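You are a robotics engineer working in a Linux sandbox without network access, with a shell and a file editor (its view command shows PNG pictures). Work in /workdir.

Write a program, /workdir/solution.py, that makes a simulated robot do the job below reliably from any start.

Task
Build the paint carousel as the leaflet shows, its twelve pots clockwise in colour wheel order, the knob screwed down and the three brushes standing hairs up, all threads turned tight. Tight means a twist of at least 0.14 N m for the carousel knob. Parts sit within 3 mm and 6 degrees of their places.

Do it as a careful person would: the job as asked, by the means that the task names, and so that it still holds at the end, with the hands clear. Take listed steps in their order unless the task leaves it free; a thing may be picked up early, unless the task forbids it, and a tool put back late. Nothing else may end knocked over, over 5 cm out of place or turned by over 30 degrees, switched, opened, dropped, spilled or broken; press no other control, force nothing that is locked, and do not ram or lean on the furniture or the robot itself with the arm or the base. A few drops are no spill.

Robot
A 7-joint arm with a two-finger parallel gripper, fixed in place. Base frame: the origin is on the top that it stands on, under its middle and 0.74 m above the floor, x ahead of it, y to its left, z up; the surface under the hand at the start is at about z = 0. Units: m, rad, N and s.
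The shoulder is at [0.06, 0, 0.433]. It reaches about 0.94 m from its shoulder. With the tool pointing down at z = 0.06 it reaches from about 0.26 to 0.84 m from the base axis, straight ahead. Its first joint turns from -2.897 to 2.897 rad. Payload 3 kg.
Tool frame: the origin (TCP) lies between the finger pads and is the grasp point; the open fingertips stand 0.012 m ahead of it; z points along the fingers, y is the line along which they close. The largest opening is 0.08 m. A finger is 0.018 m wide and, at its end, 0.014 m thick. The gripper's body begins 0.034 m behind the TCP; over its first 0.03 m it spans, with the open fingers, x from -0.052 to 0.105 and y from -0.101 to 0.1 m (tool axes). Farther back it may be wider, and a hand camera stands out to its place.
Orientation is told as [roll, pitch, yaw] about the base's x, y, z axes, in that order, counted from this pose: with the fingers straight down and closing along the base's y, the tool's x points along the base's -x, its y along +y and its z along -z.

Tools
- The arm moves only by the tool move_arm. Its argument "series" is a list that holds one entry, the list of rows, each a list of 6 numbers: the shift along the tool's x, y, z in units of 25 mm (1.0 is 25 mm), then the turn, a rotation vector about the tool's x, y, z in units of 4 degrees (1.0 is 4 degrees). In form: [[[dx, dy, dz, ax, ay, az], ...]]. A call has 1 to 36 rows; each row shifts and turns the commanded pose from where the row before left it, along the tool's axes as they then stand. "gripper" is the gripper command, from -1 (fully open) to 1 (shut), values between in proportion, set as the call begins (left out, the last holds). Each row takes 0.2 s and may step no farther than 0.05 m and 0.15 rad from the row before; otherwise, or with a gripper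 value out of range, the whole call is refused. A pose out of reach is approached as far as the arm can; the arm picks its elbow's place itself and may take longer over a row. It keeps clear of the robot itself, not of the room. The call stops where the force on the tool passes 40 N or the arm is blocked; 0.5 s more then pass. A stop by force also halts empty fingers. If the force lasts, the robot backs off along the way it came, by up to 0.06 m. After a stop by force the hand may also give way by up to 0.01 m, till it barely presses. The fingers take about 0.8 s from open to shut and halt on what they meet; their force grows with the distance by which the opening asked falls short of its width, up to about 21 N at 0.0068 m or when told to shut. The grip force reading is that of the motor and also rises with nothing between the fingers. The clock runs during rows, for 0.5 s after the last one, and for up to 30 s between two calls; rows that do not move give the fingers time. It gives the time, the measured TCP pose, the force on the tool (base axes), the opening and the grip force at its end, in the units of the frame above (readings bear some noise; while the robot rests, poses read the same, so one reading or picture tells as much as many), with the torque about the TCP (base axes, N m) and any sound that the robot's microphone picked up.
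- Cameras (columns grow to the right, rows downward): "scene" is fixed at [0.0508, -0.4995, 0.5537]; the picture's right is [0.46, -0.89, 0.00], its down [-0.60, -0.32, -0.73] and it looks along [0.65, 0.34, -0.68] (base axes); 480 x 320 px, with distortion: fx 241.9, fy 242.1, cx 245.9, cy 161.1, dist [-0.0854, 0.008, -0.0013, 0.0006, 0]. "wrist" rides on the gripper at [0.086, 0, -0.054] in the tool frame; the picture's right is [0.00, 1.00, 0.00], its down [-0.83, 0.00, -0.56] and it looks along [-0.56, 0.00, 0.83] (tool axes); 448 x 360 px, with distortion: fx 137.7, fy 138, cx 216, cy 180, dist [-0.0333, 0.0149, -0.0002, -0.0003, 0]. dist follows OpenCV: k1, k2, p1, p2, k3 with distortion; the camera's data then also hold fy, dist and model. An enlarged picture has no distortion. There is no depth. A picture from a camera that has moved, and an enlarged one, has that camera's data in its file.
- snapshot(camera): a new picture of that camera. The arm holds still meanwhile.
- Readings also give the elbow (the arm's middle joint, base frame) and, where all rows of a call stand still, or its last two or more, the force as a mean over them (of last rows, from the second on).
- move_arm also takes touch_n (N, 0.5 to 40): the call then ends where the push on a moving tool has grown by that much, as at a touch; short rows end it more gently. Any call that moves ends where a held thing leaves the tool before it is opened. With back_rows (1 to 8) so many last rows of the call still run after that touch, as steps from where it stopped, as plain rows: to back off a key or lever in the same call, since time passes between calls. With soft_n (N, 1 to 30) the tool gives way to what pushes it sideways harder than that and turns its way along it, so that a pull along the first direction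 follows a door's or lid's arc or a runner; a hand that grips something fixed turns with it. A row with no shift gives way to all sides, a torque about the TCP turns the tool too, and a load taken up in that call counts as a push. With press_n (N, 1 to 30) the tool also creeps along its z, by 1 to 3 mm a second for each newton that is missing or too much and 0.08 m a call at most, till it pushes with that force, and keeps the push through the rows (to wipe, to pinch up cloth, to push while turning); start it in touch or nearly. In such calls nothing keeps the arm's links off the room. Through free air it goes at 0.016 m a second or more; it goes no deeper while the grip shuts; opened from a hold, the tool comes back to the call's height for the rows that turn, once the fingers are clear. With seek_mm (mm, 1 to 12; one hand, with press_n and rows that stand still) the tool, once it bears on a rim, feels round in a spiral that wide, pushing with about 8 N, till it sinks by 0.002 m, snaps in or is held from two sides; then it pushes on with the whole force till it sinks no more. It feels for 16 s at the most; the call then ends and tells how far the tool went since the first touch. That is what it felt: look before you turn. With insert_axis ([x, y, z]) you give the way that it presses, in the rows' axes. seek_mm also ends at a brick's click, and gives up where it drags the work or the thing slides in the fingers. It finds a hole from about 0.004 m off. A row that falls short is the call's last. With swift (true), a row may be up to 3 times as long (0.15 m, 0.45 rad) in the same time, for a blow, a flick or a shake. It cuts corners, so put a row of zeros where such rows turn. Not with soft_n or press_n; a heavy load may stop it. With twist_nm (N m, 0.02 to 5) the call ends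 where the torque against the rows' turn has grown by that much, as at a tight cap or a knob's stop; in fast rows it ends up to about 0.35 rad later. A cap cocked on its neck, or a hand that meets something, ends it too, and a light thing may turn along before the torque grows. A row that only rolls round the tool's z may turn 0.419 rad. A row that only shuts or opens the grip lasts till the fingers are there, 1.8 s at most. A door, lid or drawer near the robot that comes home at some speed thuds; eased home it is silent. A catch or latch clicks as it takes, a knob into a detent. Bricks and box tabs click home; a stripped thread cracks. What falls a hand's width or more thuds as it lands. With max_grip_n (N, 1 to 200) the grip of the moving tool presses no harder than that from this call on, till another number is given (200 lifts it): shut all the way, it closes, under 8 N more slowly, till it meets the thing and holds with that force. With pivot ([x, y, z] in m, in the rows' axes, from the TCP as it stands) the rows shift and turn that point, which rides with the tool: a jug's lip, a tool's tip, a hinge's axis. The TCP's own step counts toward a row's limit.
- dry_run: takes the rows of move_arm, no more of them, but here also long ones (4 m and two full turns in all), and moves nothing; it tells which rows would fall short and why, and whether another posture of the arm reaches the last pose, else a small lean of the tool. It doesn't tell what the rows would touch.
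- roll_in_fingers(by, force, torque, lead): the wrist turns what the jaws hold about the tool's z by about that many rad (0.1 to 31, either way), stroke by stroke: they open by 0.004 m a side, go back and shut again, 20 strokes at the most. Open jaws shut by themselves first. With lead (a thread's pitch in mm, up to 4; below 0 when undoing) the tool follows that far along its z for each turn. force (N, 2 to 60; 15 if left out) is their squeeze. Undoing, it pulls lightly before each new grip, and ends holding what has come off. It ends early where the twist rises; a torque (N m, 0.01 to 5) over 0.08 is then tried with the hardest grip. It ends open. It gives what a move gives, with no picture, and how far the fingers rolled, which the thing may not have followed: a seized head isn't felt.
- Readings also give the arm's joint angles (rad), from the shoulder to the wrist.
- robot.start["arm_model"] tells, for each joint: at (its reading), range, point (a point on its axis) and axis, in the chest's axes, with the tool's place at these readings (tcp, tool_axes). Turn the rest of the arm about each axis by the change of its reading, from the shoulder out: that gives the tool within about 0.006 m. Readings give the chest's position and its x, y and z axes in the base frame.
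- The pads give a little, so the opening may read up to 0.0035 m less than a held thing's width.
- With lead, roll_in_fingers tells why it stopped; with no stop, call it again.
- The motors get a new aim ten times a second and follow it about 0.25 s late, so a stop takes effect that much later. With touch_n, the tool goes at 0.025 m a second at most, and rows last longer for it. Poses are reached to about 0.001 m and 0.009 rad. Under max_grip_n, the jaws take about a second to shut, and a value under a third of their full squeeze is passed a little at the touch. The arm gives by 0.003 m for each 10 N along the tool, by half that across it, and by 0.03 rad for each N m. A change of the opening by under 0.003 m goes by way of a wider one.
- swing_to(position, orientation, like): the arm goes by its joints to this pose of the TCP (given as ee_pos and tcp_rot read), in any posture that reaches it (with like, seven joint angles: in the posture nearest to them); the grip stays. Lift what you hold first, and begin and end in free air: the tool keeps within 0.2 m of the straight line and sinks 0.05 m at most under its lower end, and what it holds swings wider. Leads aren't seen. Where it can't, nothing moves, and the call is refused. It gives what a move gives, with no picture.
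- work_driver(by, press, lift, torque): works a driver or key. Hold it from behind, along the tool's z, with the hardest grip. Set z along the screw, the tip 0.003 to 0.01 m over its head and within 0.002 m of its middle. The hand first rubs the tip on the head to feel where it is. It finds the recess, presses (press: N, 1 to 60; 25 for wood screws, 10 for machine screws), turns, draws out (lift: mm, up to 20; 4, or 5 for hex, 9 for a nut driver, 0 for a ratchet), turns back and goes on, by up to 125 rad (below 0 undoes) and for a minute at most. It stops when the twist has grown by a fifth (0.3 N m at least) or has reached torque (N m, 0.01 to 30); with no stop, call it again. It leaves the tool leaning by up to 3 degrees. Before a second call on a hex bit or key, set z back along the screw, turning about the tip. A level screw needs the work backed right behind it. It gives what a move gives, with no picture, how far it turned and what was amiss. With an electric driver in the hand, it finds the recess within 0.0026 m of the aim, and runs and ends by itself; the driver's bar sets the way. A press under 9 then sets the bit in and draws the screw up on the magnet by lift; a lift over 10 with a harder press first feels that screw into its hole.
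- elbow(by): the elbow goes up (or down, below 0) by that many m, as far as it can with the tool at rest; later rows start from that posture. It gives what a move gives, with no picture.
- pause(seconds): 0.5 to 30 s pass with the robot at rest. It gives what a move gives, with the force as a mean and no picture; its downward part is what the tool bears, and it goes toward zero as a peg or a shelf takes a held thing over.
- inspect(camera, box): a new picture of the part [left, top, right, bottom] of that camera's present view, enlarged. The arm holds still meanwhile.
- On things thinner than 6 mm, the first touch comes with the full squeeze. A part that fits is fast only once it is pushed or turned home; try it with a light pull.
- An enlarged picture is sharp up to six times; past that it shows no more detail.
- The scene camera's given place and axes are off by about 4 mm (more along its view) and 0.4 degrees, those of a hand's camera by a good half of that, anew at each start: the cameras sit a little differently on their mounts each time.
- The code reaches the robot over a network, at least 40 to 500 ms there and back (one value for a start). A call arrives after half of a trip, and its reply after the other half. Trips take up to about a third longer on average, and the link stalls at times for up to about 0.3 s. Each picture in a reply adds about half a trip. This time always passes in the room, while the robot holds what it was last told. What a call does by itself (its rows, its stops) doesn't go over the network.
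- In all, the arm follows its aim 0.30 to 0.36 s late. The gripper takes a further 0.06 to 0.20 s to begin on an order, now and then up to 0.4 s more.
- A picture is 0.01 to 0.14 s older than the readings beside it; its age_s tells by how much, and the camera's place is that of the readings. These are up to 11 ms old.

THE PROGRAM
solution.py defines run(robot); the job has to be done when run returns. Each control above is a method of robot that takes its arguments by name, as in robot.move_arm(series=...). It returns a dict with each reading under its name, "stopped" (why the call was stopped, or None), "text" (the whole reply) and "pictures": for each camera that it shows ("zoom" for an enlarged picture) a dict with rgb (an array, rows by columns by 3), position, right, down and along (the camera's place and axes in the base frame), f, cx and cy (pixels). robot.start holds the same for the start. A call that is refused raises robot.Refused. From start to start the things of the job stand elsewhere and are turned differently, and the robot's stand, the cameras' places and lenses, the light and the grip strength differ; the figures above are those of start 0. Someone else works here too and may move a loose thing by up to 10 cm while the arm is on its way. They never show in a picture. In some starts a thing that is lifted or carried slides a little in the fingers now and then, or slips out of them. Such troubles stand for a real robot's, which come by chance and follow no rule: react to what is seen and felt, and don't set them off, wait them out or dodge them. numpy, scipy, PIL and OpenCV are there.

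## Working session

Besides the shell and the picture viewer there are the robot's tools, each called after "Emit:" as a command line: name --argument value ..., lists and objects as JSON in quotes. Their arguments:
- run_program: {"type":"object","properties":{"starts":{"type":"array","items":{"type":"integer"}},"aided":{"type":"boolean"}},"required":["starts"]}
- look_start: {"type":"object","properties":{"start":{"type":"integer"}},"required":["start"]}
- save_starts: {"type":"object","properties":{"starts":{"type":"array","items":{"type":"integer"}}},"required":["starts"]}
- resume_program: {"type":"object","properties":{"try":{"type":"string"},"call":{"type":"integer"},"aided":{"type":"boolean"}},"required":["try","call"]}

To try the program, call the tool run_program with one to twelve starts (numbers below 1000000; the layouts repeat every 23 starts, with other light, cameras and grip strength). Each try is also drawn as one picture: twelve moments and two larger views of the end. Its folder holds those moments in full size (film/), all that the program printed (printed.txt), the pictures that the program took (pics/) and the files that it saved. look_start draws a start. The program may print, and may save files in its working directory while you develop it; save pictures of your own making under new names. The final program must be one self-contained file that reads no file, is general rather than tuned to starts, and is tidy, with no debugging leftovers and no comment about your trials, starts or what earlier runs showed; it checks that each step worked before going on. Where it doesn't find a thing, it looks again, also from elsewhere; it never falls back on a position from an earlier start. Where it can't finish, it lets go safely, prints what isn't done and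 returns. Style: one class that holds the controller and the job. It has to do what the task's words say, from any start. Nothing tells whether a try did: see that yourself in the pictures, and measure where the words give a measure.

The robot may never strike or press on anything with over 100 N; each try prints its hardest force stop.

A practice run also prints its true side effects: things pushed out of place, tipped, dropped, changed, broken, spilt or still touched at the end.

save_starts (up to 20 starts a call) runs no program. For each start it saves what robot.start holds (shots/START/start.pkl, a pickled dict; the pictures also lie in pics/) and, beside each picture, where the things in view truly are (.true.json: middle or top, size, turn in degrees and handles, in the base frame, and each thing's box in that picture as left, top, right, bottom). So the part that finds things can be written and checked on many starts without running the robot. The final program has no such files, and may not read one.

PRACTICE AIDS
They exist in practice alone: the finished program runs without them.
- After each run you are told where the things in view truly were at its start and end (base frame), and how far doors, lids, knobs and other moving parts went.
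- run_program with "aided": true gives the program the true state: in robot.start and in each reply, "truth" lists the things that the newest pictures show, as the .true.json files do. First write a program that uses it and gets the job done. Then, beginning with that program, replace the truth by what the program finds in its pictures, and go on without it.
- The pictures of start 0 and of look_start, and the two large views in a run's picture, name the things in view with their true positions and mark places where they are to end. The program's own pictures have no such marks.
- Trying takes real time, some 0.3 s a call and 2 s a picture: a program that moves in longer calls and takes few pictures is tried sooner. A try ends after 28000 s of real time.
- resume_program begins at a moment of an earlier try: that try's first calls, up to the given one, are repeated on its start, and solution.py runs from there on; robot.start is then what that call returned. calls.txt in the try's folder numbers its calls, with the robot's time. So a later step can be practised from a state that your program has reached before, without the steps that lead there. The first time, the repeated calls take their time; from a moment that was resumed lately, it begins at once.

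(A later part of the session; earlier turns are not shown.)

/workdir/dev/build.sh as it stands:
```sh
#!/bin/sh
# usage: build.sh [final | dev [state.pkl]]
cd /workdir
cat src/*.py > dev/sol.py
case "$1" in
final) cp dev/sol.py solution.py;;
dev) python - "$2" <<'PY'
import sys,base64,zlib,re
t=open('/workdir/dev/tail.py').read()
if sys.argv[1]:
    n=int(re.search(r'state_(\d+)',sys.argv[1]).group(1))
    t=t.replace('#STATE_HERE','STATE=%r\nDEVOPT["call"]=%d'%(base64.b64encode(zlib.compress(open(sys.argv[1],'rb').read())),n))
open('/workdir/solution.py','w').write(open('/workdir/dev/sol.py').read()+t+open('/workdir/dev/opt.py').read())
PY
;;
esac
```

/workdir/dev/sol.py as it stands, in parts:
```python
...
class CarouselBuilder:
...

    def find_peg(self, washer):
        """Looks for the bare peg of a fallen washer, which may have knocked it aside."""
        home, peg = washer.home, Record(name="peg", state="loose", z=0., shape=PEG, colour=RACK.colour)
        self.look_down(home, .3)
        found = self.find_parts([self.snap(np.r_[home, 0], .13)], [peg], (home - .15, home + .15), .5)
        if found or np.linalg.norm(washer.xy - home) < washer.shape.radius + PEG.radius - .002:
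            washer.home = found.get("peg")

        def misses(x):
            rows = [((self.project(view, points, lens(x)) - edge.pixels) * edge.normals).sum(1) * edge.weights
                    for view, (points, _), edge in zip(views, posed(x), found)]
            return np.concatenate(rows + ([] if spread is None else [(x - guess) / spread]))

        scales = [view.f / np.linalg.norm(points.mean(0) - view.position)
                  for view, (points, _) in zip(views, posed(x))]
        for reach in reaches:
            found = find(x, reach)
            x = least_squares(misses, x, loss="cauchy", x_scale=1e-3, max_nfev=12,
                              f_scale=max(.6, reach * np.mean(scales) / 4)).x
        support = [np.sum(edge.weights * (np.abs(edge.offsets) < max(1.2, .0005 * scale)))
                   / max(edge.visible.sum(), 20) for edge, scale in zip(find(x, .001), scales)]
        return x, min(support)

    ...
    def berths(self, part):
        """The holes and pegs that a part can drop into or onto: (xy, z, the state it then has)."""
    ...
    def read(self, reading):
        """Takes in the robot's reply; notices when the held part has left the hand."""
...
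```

```bash
cd /workdir; cat src/60_job.py; sed -n 50,175p src/45_search.py
```

```text
    # ------------------------------------------------------------ handling parts

    def take(self, part, plan_taking):
        """Picks a part up in the way that plan_taking gives; False if there is none."""
        form = part.shape
        for attempt in range(5):
            plan = plan_taking()
            if plan is None:
                return False
            self.set_jaws(plan.hold.opening)
            self.travel(plan.empty[-1])
            if attempt < 2 and self.follow_moves():
                continue
            facing = part.facing
            self.measure_part(part)
            yaw = plan.pose[3] + (plan.hold.yaw is not None) * wrap(part.facing - facing)
            pose = grip_poses(form, plan.hold, part.xy, part.z, yaw)[0]
            way_in = np.array([pose, *(plan.empty + (pose - plan.pose))])
            if self.pose_gaps(way_in, plan.hold.opening, skip=[part.name]).min() > .002:
                break
        else:
            raise RuntimeError(f"the {part.name} does not keep still")
        if np.linalg.norm(self.pose - plan.empty[-1]) > .03:
            self.travel(way_in[-1])
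        self.settle(way_in[-1])
        self.go_in(way_in)
        self.settle(pose)
        self.grip(part)
        turn, origin = stance(form, part.xy, part.z, plan.hold.tilt, self.pose[3])
        self.hold = changed(plan.hold, offset=(self.tcp - origin) @ turn * [1, 0, 1],
                            lean=self.pose[4] - plan.hold.tilt, sweep=0., outline=None)
        self.held, part.state = part, "held"
        self.way_back = list(plan.full + (pose - plan.pose))
        if part.kind != "brush":
            self.learn_hold(True)
        lift = min(form.free, plan.full[0][2] - plan.pose[2])
        self.follow(self.line(self.pose, pose + [0, 0, lift, 0, 0], .006))
        self.back_out()
        return True

    def grip(self, part):
        """Shuts the jaws hard, and makes sure by their opening that they have the part."""
        opening = self.opening
        self.set_jaws(0)
        if abs(self.opening + .0007 - 2 * part.shape.grip[0]) > .003:
            part.state = "lost"
            self.set_jaws(opening)
            raise RuntimeError(f"the jaws missed the {part.name}")

    def go_in(self, corners):
        """Feels its way through these corners, from the last to the first, and notes them for the way back."""
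        self.way_back = [corners[-1]]
        for corner in corners[-2::-1]:
            if not self.feel(corner, .01) and np.linalg.norm(self.tcp - corner[:3]) > .002:
                raise RuntimeError("the hand touched something on its way in")
            self.way_back.insert(0, corner)

    def back_out(self):
        """Leaves a tight place by the corners that were noted on the way in."""
        while self.way_back:
            if self.way_back[0][2] > self.tcp[2] - .003:
                self.go(self.way_back[0])
            self.way_back.pop(0)

    def pose_for(self, xy, z, yaw):
        """The pose that has the held part's lowest point at this place."""
        return grip_poses(self.held.shape, self.hold, xy, z, yaw)[0]

    def underside(self):
        return self.tcp[2] - self.pose_for(self.tcp[:2], 0, 0)[2]

    def bring(self, plan_leaving):
        """Carries the held part over the place where it is to be left; returns the plan for that."""
        for _ in range(4):
            plan = plan_leaving(self.hold)
            if plan is None:
                raise RuntimeError(f"the hand cannot leave the {self.held.name} as it now holds it")
            self.travel(plan.full[-1])
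            if not self.measure_hold():
                break
        self.hold.tilt = plan.hold.tilt
        self.go_in(plan.full)
        return plan

    def insert(self, plan, rim, depth):
        """Lowers the held part past a rim that may catch it."""
        firm, yaw = self.held.kind in SEATS, plan.pose[3]
        hover, misses = rim + {"brush": .024, "pot": .018}.get(self.held.kind, .005), 0
        for _ in range(8):
            aim = plan.xy + .0012 * (misses > 1 and not firm) * heading(yaw + misses * np.pi / 2)
            for z in (hover + .007, hover):
                if not self.feel(self.pose_for(aim, z, yaw)) and self.underside() > hover + .009:
                    raise RuntimeError(f"something is in the way of the {self.held.name}")
            if self.measure_hold():
                continue
            self.feel(self.pose_for(aim, rim - depth - .001, yaw), .002, 4. + 2 * (misses > 0 and not firm))
            if firm and self.underside() > rim - depth + .0012 and not self.measure_hold():
                self.seek()
            if self.underside() < rim - depth + .0012:
                return
            misses += 1
        raise RuntimeError(f"the {self.held.name} does not go in")

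    def lower(self, z, seated):
        """Lowers the held part straight down to a height; if it is to be seated there, till it bears."""
        def step_to(height):
            return self.pose + np.r_[.00015 * np.array(self.reading["ft_force"][:2]), height - self.underside(), 0, 0]

        on_post, in_hole, stalls = self.held.kind in SEATS and z > .02, self.held.kind == "brush" and z > .02, 0
        for _ in range(14):
            before = self.underside()
            if before < z + .005 or self.feel(step_to(z + .004 * seated), force=6. + 3 * stalls * on_post):
                break
            if on_post and abs(self.underside() - POST.shoulder) < .005:
                self.seek()
            elif self.underside() > before - .003:
                stalls += 1
                if stalls > 1 + 2 * on_post:
                    break
        if self.underside() > z + .007:
            self.measure_hold()
        if self.underside() > z + .007:
            raise RuntimeError(f"the {self.held.name} is held up on its way down")
        for _ in range(3 * seated):
            before = self.underside()
            self.feel(step_to(z - (.005 if in_hole else .002)), .0015, 3.)
            if not z + .0008 < self.underside() < before - .0005:
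                break
        if in_hole and self.underside() < z - .0035:
            raise RuntimeError(f"the {self.held.name} has missed its hole")

    def release(self, plan, z, state):
        """Lets the held part go where it is, and leaves it."""
        part, self.held = self.held, None
        part.xy, part.z, part.tilt, part.state = plan.xy, z, 0., state
        shift = np.r_[self.tcp[:2] - plan.pose[:2], 0, self.pose[3:] - plan.pose[3:]]
        self.way_back = [corner + shift for corner in plan.empty]
        self.set_jaws(self.jaw_opening(part))
        self.follow(self.line(self.pose, self.pose + [0, 0, .012 * (len(plan.empty) == 1), 0, 0], .006))
        self.back_out()

    def put_down(self, spots):
        """Leaves the held part on the table at the first of these spots that the hand can use."""
        part = self.held
        plan = self.bring(lambda hold: self.plan_rest(part, hold, spots))
        self.lower(plan.z, plan.z < .001)
        self.release(plan, 0., "loose")
        if abs(plan.hold.tilt) > 1 or not self.sits(part, part.xy, 0., .008):
            part.state = "lost"

    def move_aside(self, part):
        """Carries a part to an open place on the table, and sets it upright as far as the hand can."""
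        def plan_leaving(hold):
            return self.plan_rest(part, hold, spots[:3])

        spots = self.free_spots(part, part.xy)
        if self.take(part, lambda: self.plan_move(part, UPRIGHT, plan_leaving) or self.plan_tight(part, plan_leaving)):
            self.put_down(spots)
            return
        part.state = "lost"
        if not (part.tilt and self.fetch(part, spots)):
            raise RuntimeError(f"the hand cannot get at the {part.name}")

    def fetch(self, part, spots):
        """Brings a lying part that allows no proper grip into the open, gripped askew; False if it cannot."""
        def plan_leaving(hold):
            return next(filter(None, (self.plan_drop(lump, hold, xy, 0) for xy in spots)), None)

        radius, half = part.shape.radius, np.hypot(part.shape.radius, part.shape.height / 2)
        lump = changed(part, tilt=0., shape=shape([(half, 0), (half, 2 * radius)], grip=(half, radius), free=.008))
        taking = half < JAW_SPAN / 2 and self.plan_move(lump, UPRIGHT, plan_leaving)
        if not taking:
            return False
        leaving = plan_leaving(taking.hold)
        self.set_jaws(taking.hold.opening)
        self.travel(taking.empty[-1])
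        self.go_in([taking.pose, *taking.empty])
        self.held, self.hold, self.way_back, part.xy = lump, taking.hold, taking.full, None
        self.set_jaws(0)
        self.back_out()
        self.travel(leaving.full[-1])
        self.go_in(leaving.full)
        self.lower(leaving.z, True)
        part.xy, part.z = leaving.xy, 0.
        self.release(leaving, 0., "lost")
        return True

    # ------------------------------------------------------------ the job

    def make_room(self):
        """Moves away the parts that the turntable would land on, cover or hem in."""
        def in_the_way(part):
            away = np.linalg.norm(part.xy - self.foot.xy)
            if not .14 + part.shape.face[0] < away < .25:
                return away < .25
            self.reserved = [(*self.foot.xy, .128, SEATS["turntable"], .08)]
            plan = self.plan_move(part, UPRIGHT, lambda hold: Record(cost=0))
            self.reserved = []
            return plan is None or plan.cost > 5

        for _ in range(8):
            self.measure_post()
            crowding = [part for part in self.parts.values()
                        if part.state == "loose" and part.kind not in ("turntable", "brush") and in_the_way(part)]
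            if not crowding:
                return
            self.move_aside(max(crowding, key=lambda part: part.shape.face[1]))
        raise RuntimeError("there is no room for the turntable")

    def plan_turn(self, turn, lift):
        """The pot by which the hand can draw the turntable round by this angle, and the hand's poses; or None."""
        turns = np.linspace(0, turn, 12)
        mounted = [pot for pot in self.pots if pot.state == "mounted"]
        for pot in sorted(mounted, key=lambda pot: pot.xy @ self.leaflet.back):
            hold, opening = next(self.holds(pot, [0.])), self.jaw_opening(pot)
            places = self.foot.xy + [turn_z(angle)[:2, :2] @ (pot.xy - self.foot.xy) for angle in turns]
            for _, pose in self.grips(pot, hold, pot.xy, pot.z)[:8]:
                way = grip_poses(pot.shape, hold, places, pot.z, pose[3] + turns)
                joints, reached = self.inverse(way)
                gap = min(self.pose_gaps(way, opening, skip=WHEEL).min(), self.arm_gaps(joints).min())
                if (reached.all() and gap > .008
                        and all(self.leads_up([end + lift], opening, None, WHEEL) for end in way[[0, -1]])):
                    return pot, way
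        return None

    def free_pocket(self, pot):
        """Turns the turntable if a pot's pocket is hemmed in between its neighbours and the leaflet."""
        xy, lift = self.pockets[list(WHEEL).index(pot.name)], np.array([0, 0, .05, 0, 0])
        aside = np.arctan2((xy - self.foot.xy) @ self.leaflet.along, (xy - self.foot.xy) @ self.leaflet.back)
        plan = self.plan_drop(pot, next(self.holds(changed(pot, tilt=0.), [0.])), xy, POCKETS.floor)
        hemmed_in = abs(aside) < .65 and (plan is None or plan.cost > 4)
        turning = hemmed_in and self.plan_turn(np.copysign(.9, aside) - aside, lift)
        if turning:
            other, way = turning
            self.set_jaws(self.jaw_opening(other))
            self.travel(way[0] + lift)
            self.settle(way[0] + lift)
            self.go_in([way[0], way[0] + lift])
            self.grip(other)
            self.follow(way[1:], touch_n=8.)
            self.way_back = [self.pose + lift]
            self.set_jaws(self.jaw_opening(other))
            self.back_out()
            self.measure_post()
            self.read_wheel()

    def hardest_hole(self, brush):
        """The empty hole of the block that would be hardest to fill once the others are."""
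        def cost(xy):
            self.reserved = [(*other, .006, BRUSH_HOLES.floor, BRUSH_HOLES.floor + brush.shape.height)
                             for other in self.holes if other is not xy]
            plans = [self.plan_drop(brush, hold, xy, BRUSH_HOLES.floor) for hold in holds]
            self.reserved = []
            return min((plan.cost + 3 * rank for rank, plan in enumerate(plans) if plan), default=np.inf)

        holds = list(self.holds(changed(brush, tilt=0., z=brush.shape.rest), UPRIGHT[:5]))
        return max(self.holes, key=cost)

    def place_for(self, part):
        """Measures where a part belongs: xy, the height of its underside there, and the rim that it must pass."""
        if part.kind == "pot":
            if self.pockets is None:
                self.read_wheel()
            self.free_pocket(part)
            return self.pockets[list(WHEEL).index(part.name)], POCKETS.floor, POCKETS.rim
        if part.kind == "brush":
            self.read_block()
            return self.hardest_hole(part), BRUSH_HOLES.floor, BRUSH_HOLES.rim
        if part.kind == "turntable":
            self.make_room()
        elif part.kind in ("washer", "sleeve"):
            self.measure_post()
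        return self.foot.xy, SEATS[part.kind], POST.top

    def mount(self, part):
        """Puts a part in its place; one that stands or lies awkwardly is first set up in the open."""
        def plan_leaving(hold):
            if part.kind != "knob":
                return self.plan_drop(part, hold, xy, seat)
            return self.plan_drop(part, hold, xy, seat + .003) if abs(hold.lean) < .06 else None

        def plan_ahead(hold):
            plan = plan_leaving(hold)
            if plan and part.kind == "brush" and not plan_leaving(changed(hold, lean=1.12 * hold.lean)):
                plan.cost += 4
            return plan

        xy, seat, rim = self.place_for(part)
        overturned = part.tilt > 1 and part.shape.printed
        if overturned or not self.take(part, lambda: self.plan_move(part, part.shape.leans, plan_ahead)):
            self.move_aside(part)
            return
        plan = self.bring(plan_leaving)
        self.insert(plan, rim, .003 if part.kind == "knob" else .0055)
        if part.kind == "knob":
            self.held, part.state, part.xy, part.z, part.tilt = None, "mounted", xy, seat, 0.
            self.set_jaws(self.jaw_opening(part))
            self.settle(np.r_[xy, self.pose[2:]])
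            self.screw_down(part)
            self.tighten(part)
            return
        self.lower(plan.z, plan.z < seat + .001)
        self.release(plan, seat, "mounted")
        if part.kind == "pot":
            self.read_wheel()
        elif not self.sits(part, xy, seat):
            part.state = "lost"
        if part.state != "mounted":
            raise RuntimeError(f"the {part.name} does not sit in its place")

    def screw_down(self, knob):
        """Runs the knob down its thread from where the open jaws stand round it."""
        for _ in range(5):
            reading = self.read(self.robot.roll_in_fingers(by=15, force=30, torque=.19, lead=POST.lead_mm))
            if reading["stopped"] or self.tcp[2] < knob.z + knob.shape.grip[1] - .003:
                return

    def tighten(self, knob):
        """Turns the knob on in small steps with the hardest grip, until the wrist feels that it is tight."""
        pose = np.r_[self.foot.xy, knob.z + knob.shape.grip[1] + .001, bearing(self.foot.xy) + .5, 0]
        self.set_jaws(self.jaw_opening(knob))
        self.back_out()
        self.way_back = [pose + [0, 0, .05, 0, 0]]
        self.travel(self.way_back[0])
        self.feel(pose)
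        self.grip(knob)
        twists = [0., 0.]
        while len(twists) < 30 and self.twist < POST.tight + .06:
            twists.append(self.read(self.robot.move_arm(series=[[[0, 0, 0, 0, 0, .4]]]))["ft_torque"][2])
            self.twist = max(self.twist, np.mean(twists[-3:]))
        if self.twist < POST.tight / 2:
            self.screw_down(knob)
        self.set_jaws(self.jaw_opening(knob))
        self.back_out()
        if not self.sits(knob, knob.xy, knob.z):
            self.twist = 0.
            raise RuntimeError("the knob is not down on the block")

    def straighten(self, brush, sways):
        """Grips a brush that leans in its hole: the jaws right it along their line, a turn of the hand across it."""
        form, top = brush.shape, brush.z + brush.shape.height
        self.reserved = [(*other.xy + sways.get(other.name, 0), form.radius, top - .05, top)
                         for other in self.brushes if other is not brush]
        plans = [self.plan_reach(brush, changed(hold, opening=hold.opening + .008), brush.xy, brush.z)
                 for hold in self.holds(brush, form.leans)]
        self.reserved = []
        plan = min(filter(None, plans), key=lambda plan: plan.cost, default=None)
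        if plan is None:
            return
        ahead = heading(plan.pose[3])
        tilt = sways[brush.name] @ ahead / (form.height - BRUSH_HOLES.pivot)
        shift = np.r_[tilt * (form.grip[1] - BRUSH_HOLES.pivot) * ahead, 0, 0, 0]
        outward = shift[:2] @ (brush.xy - self.foot.xy) > 0
        way_in = np.array([plan.pose, *plan.empty]) + outward * shift
        self.set_jaws(plan.hold.opening)
        self.travel(way_in[-1])
        self.go_in(way_in)
        self.settle(way_in[0])
        self.grip(brush)
        self.held, self.hold = brush, plan.hold
        self.settle(way_in[0] - shift - [0, 0, 0, 0, tilt])
        self.release(plan, brush.z, "mounted")

    def check_work(self):
        """Looks the finished carousel over, and stands up any brush that leans in its hole."""
        self.read_wheel()
        for attempt in range(6):
            sways = self.read_brushes()
            for brush in self.brushes:
                if brush.name not in sways and not self.sits(brush, brush.xy, brush.z):
                    brush.state = "lost"
            leaning = [name for name, sway in sways.items() if np.linalg.norm(sway) > .005]
            if self.undone() or not leaning:
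                return
            self.straighten(self.parts[leaning[attempt % len(leaning)]], sways)

    def undone(self):
        """The parts whose steps are still to be done, in the leaflet's order."""
        return [part for part in self.parts.values()
                if part.state != "mounted" or part.kind == "knob" and self.twist < POST.tight + .01]

    def step(self, part):
        """Does the next thing that a part needs."""
        part.tries += 1
        if part.kind == "foot":
            self.get_bearings(part.tries)
        elif part.state == "lost":
            part.sought = True
            self.find(part)
            part.sought = False
            if part.kind == "washer" and part.z == 0 and part.home is not None:
                self.find_peg(part)
        elif part.state == "loose":
            self.mount(part)
        else:
            self.tighten(part)

    def recover(self):
        """After a setback: backs out, frees the hand and measures the carousel afresh."""
        self.back_out()
        if self.held:
            self.put_down(self.free_spots(self.held, self.tcp[:2]))
        if self.foot.state == "mounted":
            self.measure_post()
        if self.parts["turntable"].state == "mounted":
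            self.read_wheel()

    def let_go(self):
        """Sets down whatever is still held right where it is, and lifts the hand clear."""
        part, self.held, self.way_back = self.held, None, []
        if part:
            self.feel(np.r_[self.tcp[:2], .015, self.pose[3:]])
            part.state, part.xy = "lost", self.tcp[:2]
            self.set_jaws(self.jaw_opening(part))
        self.feel(np.r_[self.tcp[:2], max(self.tcp[2], .33), self.pose[3:]], force=10.)

    def build(self):
        """Works through the leaflet, going back to any step that has come undone."""
        setbacks = 0
        while self.undone() and self.undone()[0].tries < MAX_TRIES and setbacks < MAX_TRIES:
            try:
                if setbacks > 2:
                    self.let_go()
                if setbacks:
                    self.recover()
                setbacks, undone = 0, self.undone()
                self.step(next((part for part in undone if part.state == "lost" and not part.sought), undone[0]))
                if not self.undone():
                    self.check_work()
            except Exception as error:
                print(f"Setback: {error}")
                setbacks += 1
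        self.let_go()
        names = ", ".join(part.name for part in self.undone())
        print(f"Not done: {names}." if names else f"The carousel is built; the knob took {self.twist:.2f} N m.")


def run(robot):
    CarouselBuilder(robot).build()
        self.map_room(views)
        self.fit_leaflet(views)
        self.find_all(views)
        if self.foot.state == "loose":
            self.foot.state = "mounted"

    def sits(self, part, xy, z, tolerance=.0025):
        """Looks at a place from the side, if need be from two; True if the part stands there."""
        form, turn = part.shape, self.pose[3] - bearing(self.pose)
        tolerance = .012 if part.kind == "brush" else tolerance
        for turn in (None, turn + (1.5 if turn < .8 else -1.5)):
            self.look_down(xy, z + form.height + .15 + form.radius / 2, 0, .12, turn)
            view = self.snap(np.r_[xy, z + form.face[1]], form.radius + .025)
            found = self.locate([view], [changed(part, xy=xy, z=z, tilt=0.)], tolerance + .004, part.kind == "brush")
            if found and np.linalg.norm(found.xy - xy) < tolerance:
                return not self.is_overturned(view, found)
        return False

    def floors(self, part, xy):
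        """The heights at which a part may rest at a place."""
        away = np.linalg.norm(xy - self.foot.xy)
        if self.parts["turntable"].state == "mounted" and away < SHAPES["turntable"].radius:
            return [POCKETS.rim, POCKETS.floor]
        if away < self.foot.shape.radius:
            return [.012, .018]
        return [0.] if part.kind == "brush" else sorted({0., part.shape.rest})

    def examine(self, part, xy):
        """Looks at a patch of a part's colour from above and from the side; True if it is that part."""
        form, floors, views = part.shape, self.floors(part, xy), []
        level, size = floors[0] + min(form.radius, form.height / 2), max(form.radius, form.height * .6) + .025
        for back, lean in ((0, .35), (.11, 0)):
            self.look_down(xy, level + .12 + size, lean, back)
            views.append(self.snap(np.r_[xy, level], size))
            self.hide_others(views[-1], part)
            if not back:
                blobs = self.blobs(views, changed(part, xy=xy), level, (xy - size, xy + size), .001)
                if not blobs:
                    return False
                xy = blobs[0].xy
        facings = blobs[0].angle + np.arange(24) * np.pi / 12
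        if part.kind == "brush":
            stances = [(tilt, facing) for tilt in (1.57, 1.4, 1.25, 1.1) for facing in facings[::12]]
            shift = (form.height - HANDLE.length) / 2
        else:
            stances, shift = [(0., 0.)] + [(np.pi / 2, facing) for facing in facings if form.height > form.radius], 0
            stances += [(np.pi, 0.)] * (part.kind == "knob")
        found = self.locate(views, [changed(part, xy=xy + shift * np.sin(tilt) * heading(facing), z=z, tilt=tilt,
                                            facing=facing) for tilt, facing in stances for z in floors], .012, True)
        if not found:
            return False
        self.adopt(part, found)
        if form.printed and part.tilt > 1:
            self.look_down(part.xy, part.z + .17, 0, .11, .8 + wrap(part.facing + np.pi - bearing(part.xy) - .8))
            if self.is_overturned(self.snap(np.r_[part.xy, level], size), part):
                part.tilt, part.facing = np.pi - part.tilt, part.facing + np.pi
        elif not part.tilt and self.is_overturned(views[0], part):
            part.tilt = np.pi
        return True

    def is_overturned(self, view, part):
        """Whether the end taken for a part's top shows blank, though its top bears letters or holes."""
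        (turn, shift), (radius, height) = part_frame(part), part.shape.face
        eye = (self.eye(view)[0] - shift) @ turn - [0, 0, height]
        if not part.shape.printed or eye[2] < .3 * np.linalg.norm(eye):
            return False
        face = np.vstack([circle([0, 0, height], radius * share, np.arange(60) * np.pi / 30)
                          for share in np.linspace(.35, .8, 8)]) @ turn.T + shift
        shades = cv2.remap(view.rgb.sum(2), np.float32(self.project(view, face))[None], None, cv2.INTER_LINEAR)
        return np.mean(np.abs(np.log(shades / np.median(shades))) > .2) < .03

    def find(self, part):
        """Looks for a lost part: where it may have settled, round its last place, then all over the table."""
        near = part.home if part.xy is None else part.xy
        for xy, z, state in self.berths(part) if near is not None else ():
            if np.linalg.norm(xy - near) < .03 and self.sits(part, xy, z):
                self.adopt(part, changed(part, xy=xy, z=z, tilt=0.))
                part.state = state
                return
        for attempt in range(2 * (near is None), 4):
            if attempt < 2:
                self.look_down(near, .33, .35 * (1 - attempt), .12 * attempt, (None, 2.5)[attempt])
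                views = [self.snap(), self.snap(np.r_[near, 0], .17)]
            else:
                views = self.survey((.35, .45)[attempt - 2])
            if part.kind == "brush" and (part.z == part.shape.rest or attempt == 3):
                self.find_rack(views)
                if part.state != "lost":
                    return
            for view in views:
                self.hide_others(view, part)
            for blob in self.blobs(views, part, min(part.shape.radius, .02), self.bounds)[:4]:
                with suppress(RuntimeError):
                    if self.examine(part, blob.xy):
                        return
        raise RuntimeError(f"the {part.name} is nowhere to be seen")

    def berths(self, part):
        """The holes and pegs that a part can drop into or onto: (xy, z, the state it then has)."""
        places = [] if part.home is None else [(part.home, part.shape.rest, "loose")]
        if part.kind == "brush" and self.holes is not None:
            places += [(xy, BRUSH_HOLES.floor, "mounted") for xy in self.holes]
        elif part.kind == "pot" and self.pockets is not None:
            places.append((self.pockets[list(WHEEL).index(part.name)], POCKETS.floor, "mounted"))
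        elif part.kind in SEATS and part.kind != "knob":
            places.append((self.foot.xy, SEATS[part.kind], "mounted"))
        return places
```

```bash
cd /workdir; python - <<'E'
import re
p='src/40_measure.py'; s=open(p).read()
a=s.index('    def find_peg(self, washer):'); b=s.index('        def misses(x):')
body=s[a:b]
open(p,'w').write(s[:a]+s[b:])
p='src/45_search.py'; s=open(p).read()
i=s.index('    def berths(self, part):')
open(p,'w').write(s[:i]+body+s[i:])
E
sed -n 68,80p src/40_measure.py; sed -n 140,160p src/45_search.py; sh dev/build.sh dev runs/044_start203/state_0060.pkl; python -m pyflakes dev/sol.py 2>&1 | head; python -c "import ast;ast.parse(open('solution.py').read())"
```

```text
        def posed(x):
            turn, shift = place(x)
            return [(points @ turn.T + shift, tangents @ turn.T) for points, tangents in outlines]

        def find(x, reach):
            return [self.edges(view, points, tangents, max(2., round(reach * scale)), lens(x))
                    for view, (points, tangents), scale in zip(views, posed(x), scales)]

        def misses(x):
            rows = [((self.project(view, points, lens(x)) - edge.pixels) * edge.normals).sum(1) * edge.weights
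                    for view, (points, _), edge in zip(views, posed(x), found)]
            return np.concatenate(rows + ([] if spread is None else [(x - guess) / spread]))

                self.hide_others(view, part)
            for blob in self.blobs(views, part, min(part.shape.radius, .02), self.bounds)[:4]:
                with suppress(RuntimeError):
                    if self.examine(part, blob.xy):
                        return
        raise RuntimeError(f"the {part.name} is nowhere to be seen")

    def find_peg(self, washer):
        """Looks for the bare peg of a fallen washer, which may have knocked it aside."""
        home, peg = washer.home, Record(name="peg", state="loose", z=0., shape=PEG, colour=RACK.colour)
        self.look_down(home, .3)
        found = self.find_parts([self.snap(np.r_[home, 0], .13)], [peg], (home - .15, home + .15), .5)
        if found or np.linalg.norm(washer.xy - home) < washer.shape.radius + PEG.radius - .002:
            washer.home = found.get("peg")

    def berths(self, part):
        """The holes and pegs that a part can drop into or onto: (xy, z, the state it then has)."""
        places = [] if part.home is None else [(part.home, part.shape.rest, "loose")]
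        if part.kind == "brush" and self.holes is not None:
            places += [(xy, BRUSH_HOLES.floor, "mounted") for xy in self.holes]
        elif part.kind == "pot" and self.pockets is not None:
python3.13: No module named pyflakes
```

Emit:
resume_program --try "044_start203" --call 60

```text
start 203: the program ran to its end; ended at 1975 s after 893 calls; force stops 0; side effects: none; picture: runs/046_start203/film.png
truly, at the start (base frame, m): carousel foot middle [0.299, 0.347, 0.074], turned 96.0 degrees; bronze washer middle [0.12, 0.246, 0.014], turned -9.0 degrees; pot turntable middle [-0.111, 0.349, 0.024], turned -95.0 degrees; red paint pot middle [0.661, 0.541, 0.023], turned -24.0 degrees; coral paint pot middle [0.714, 0.201, 0.023], turned 89.0 degrees; orange paint pot middle [0.287, 0.215, 0.023], turned 133.0 degrees; amber paint pot middle [0.427, 0.333, 0.023], turned -41.0 degrees; yellow paint pot middle [0.772, 0.158, 0.023], turned 9.0 degrees; lime paint pot middle [0.451, 0.204, 0.023], turned -106.0 degrees; green paint pot middle [0.174, 0.381, 0.023], turned 87.0 degrees; teal paint pot middle [0.595, 0.185, 0.023], turned 10.0 degrees; blue paint pot middle [0.539, 0.263, 0.023], turned -158.0 degrees; indigo paint pot middle [0.418, 0.442, 0.023], turned -111.0 degrees; violet paint pot middle [0.755, 0.496, 0.023], turned -9.0 degrees; magenta paint pot middle [0.746, 0.298, 0.023], turned -75.0 degrees; spacer sleeve middle [0.394, 0.103, 0.01], turned -79.0 degrees
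truly, at the end (base frame, m): pot turntable middle [0.299, 0.347, 0.051], turned -144.0 degrees; red paint pot middle [0.34, 0.437, 0.054], turned -12.0 degrees; coral paint pot middle [0.379, 0.405, 0.054], turned 100.0 degrees; orange paint pot middle [0.399, 0.356, 0.054], turned 126.0 degrees; amber paint pot middle [0.39, 0.306, 0.054], turned -63.0 degrees; yellow paint pot middle [0.358, 0.266, 0.054], turned 11.0 degrees; lime paint pot middle [0.31, 0.248, 0.054], turned -147.0 degrees; green paint pot middle [0.258, 0.257, 0.054], turned 13.0 degrees; teal paint pot middle [0.219, 0.289, 0.054], turned 13.0 degrees; blue paint pot middle [0.2, 0.337, 0.054], turned 7.0 degrees; indigo paint pot middle [0.208, 0.387, 0.054], turned -76.0 degrees; violet paint pot middle [0.241, 0.428, 0.054], turned 158.0 degrees; magenta paint pot middle [0.289, 0.445, 0.054], turned -26.0 degrees; brush block middle [0.299, 0.347, 0.115], turned 83.0 degrees; stencil brush middle [0.28, 0.339, 0.176], turned 168.0 degrees; stencil brush middle [0.301, 0.365, 0.176], turned -168.0 degrees
Setback: the orange slipped out of the fingers
Setback: the indigo slipped out of the fingers
The carousel is built; the knob took 0.28 N m.
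```

```bash
cd /workdir; ls -la --time-style=full-iso runs/046_start203 | sort -k7 | sed -n '2,5p;$p'; ls -la --time-style=full-iso solution.py; cat runs/046_start203/printed.txt | tail -5; grep -a -n "find_peg" runs/046_start203/log.txt | head
```

```text
-rw-r--r--   1 agent agent   19972 1970-01-01 00:00:00.000000000 +0000 calls.txt
-rw-r--r--   1 agent agent 1400482 1970-01-01 00:00:00.000000000 +0000 film.png
drwxr-xr-x 134 agent agent    4096 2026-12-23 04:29:51.320804726 +0000 ..
-rw-r--r--   1 agent agent  131842 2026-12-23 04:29:51.329032180 +0000 solution.py
drwxr-xr-x   4 agent agent   12288 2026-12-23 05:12:15.396912031 +0000 .
-rw-r--r-- 1 agent agent 131842 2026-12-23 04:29:36.297180798 +0000 solution.py
Setback: the orange slipped out of the fingers
Setback: the indigo slipped out of the fingers
The carousel is built; the knob took 0.28 N m.
69:    > find_peg washer
```

View /workdir/runs/046_start203/film.png

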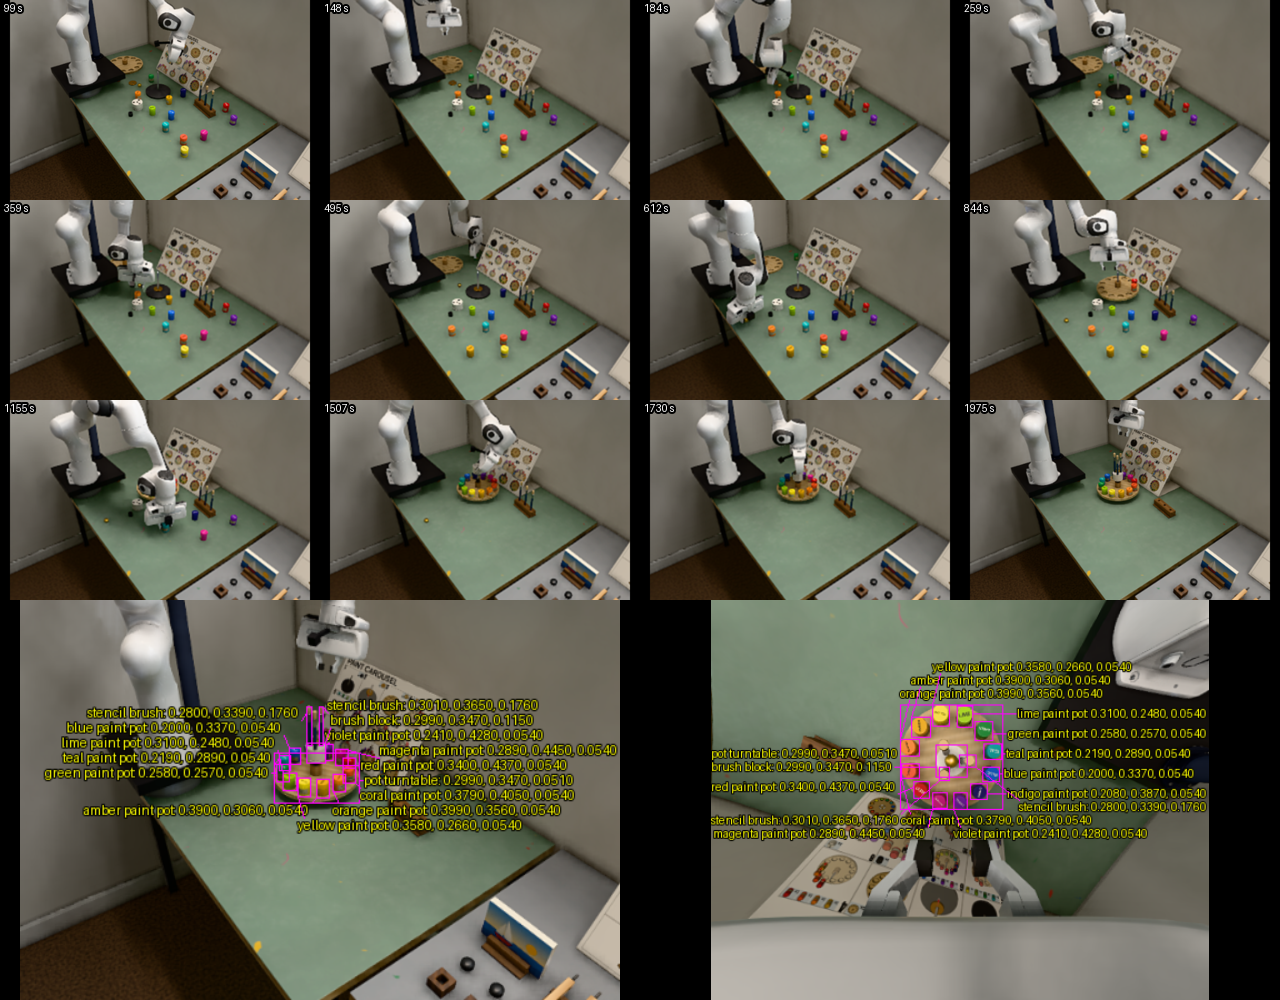

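```bash
cd /workdir; sh dev/build.sh dev; cp dev/sol.py dev/final_candidate_0515.py; grep -c STATE= solution.py
```

```text
0
```

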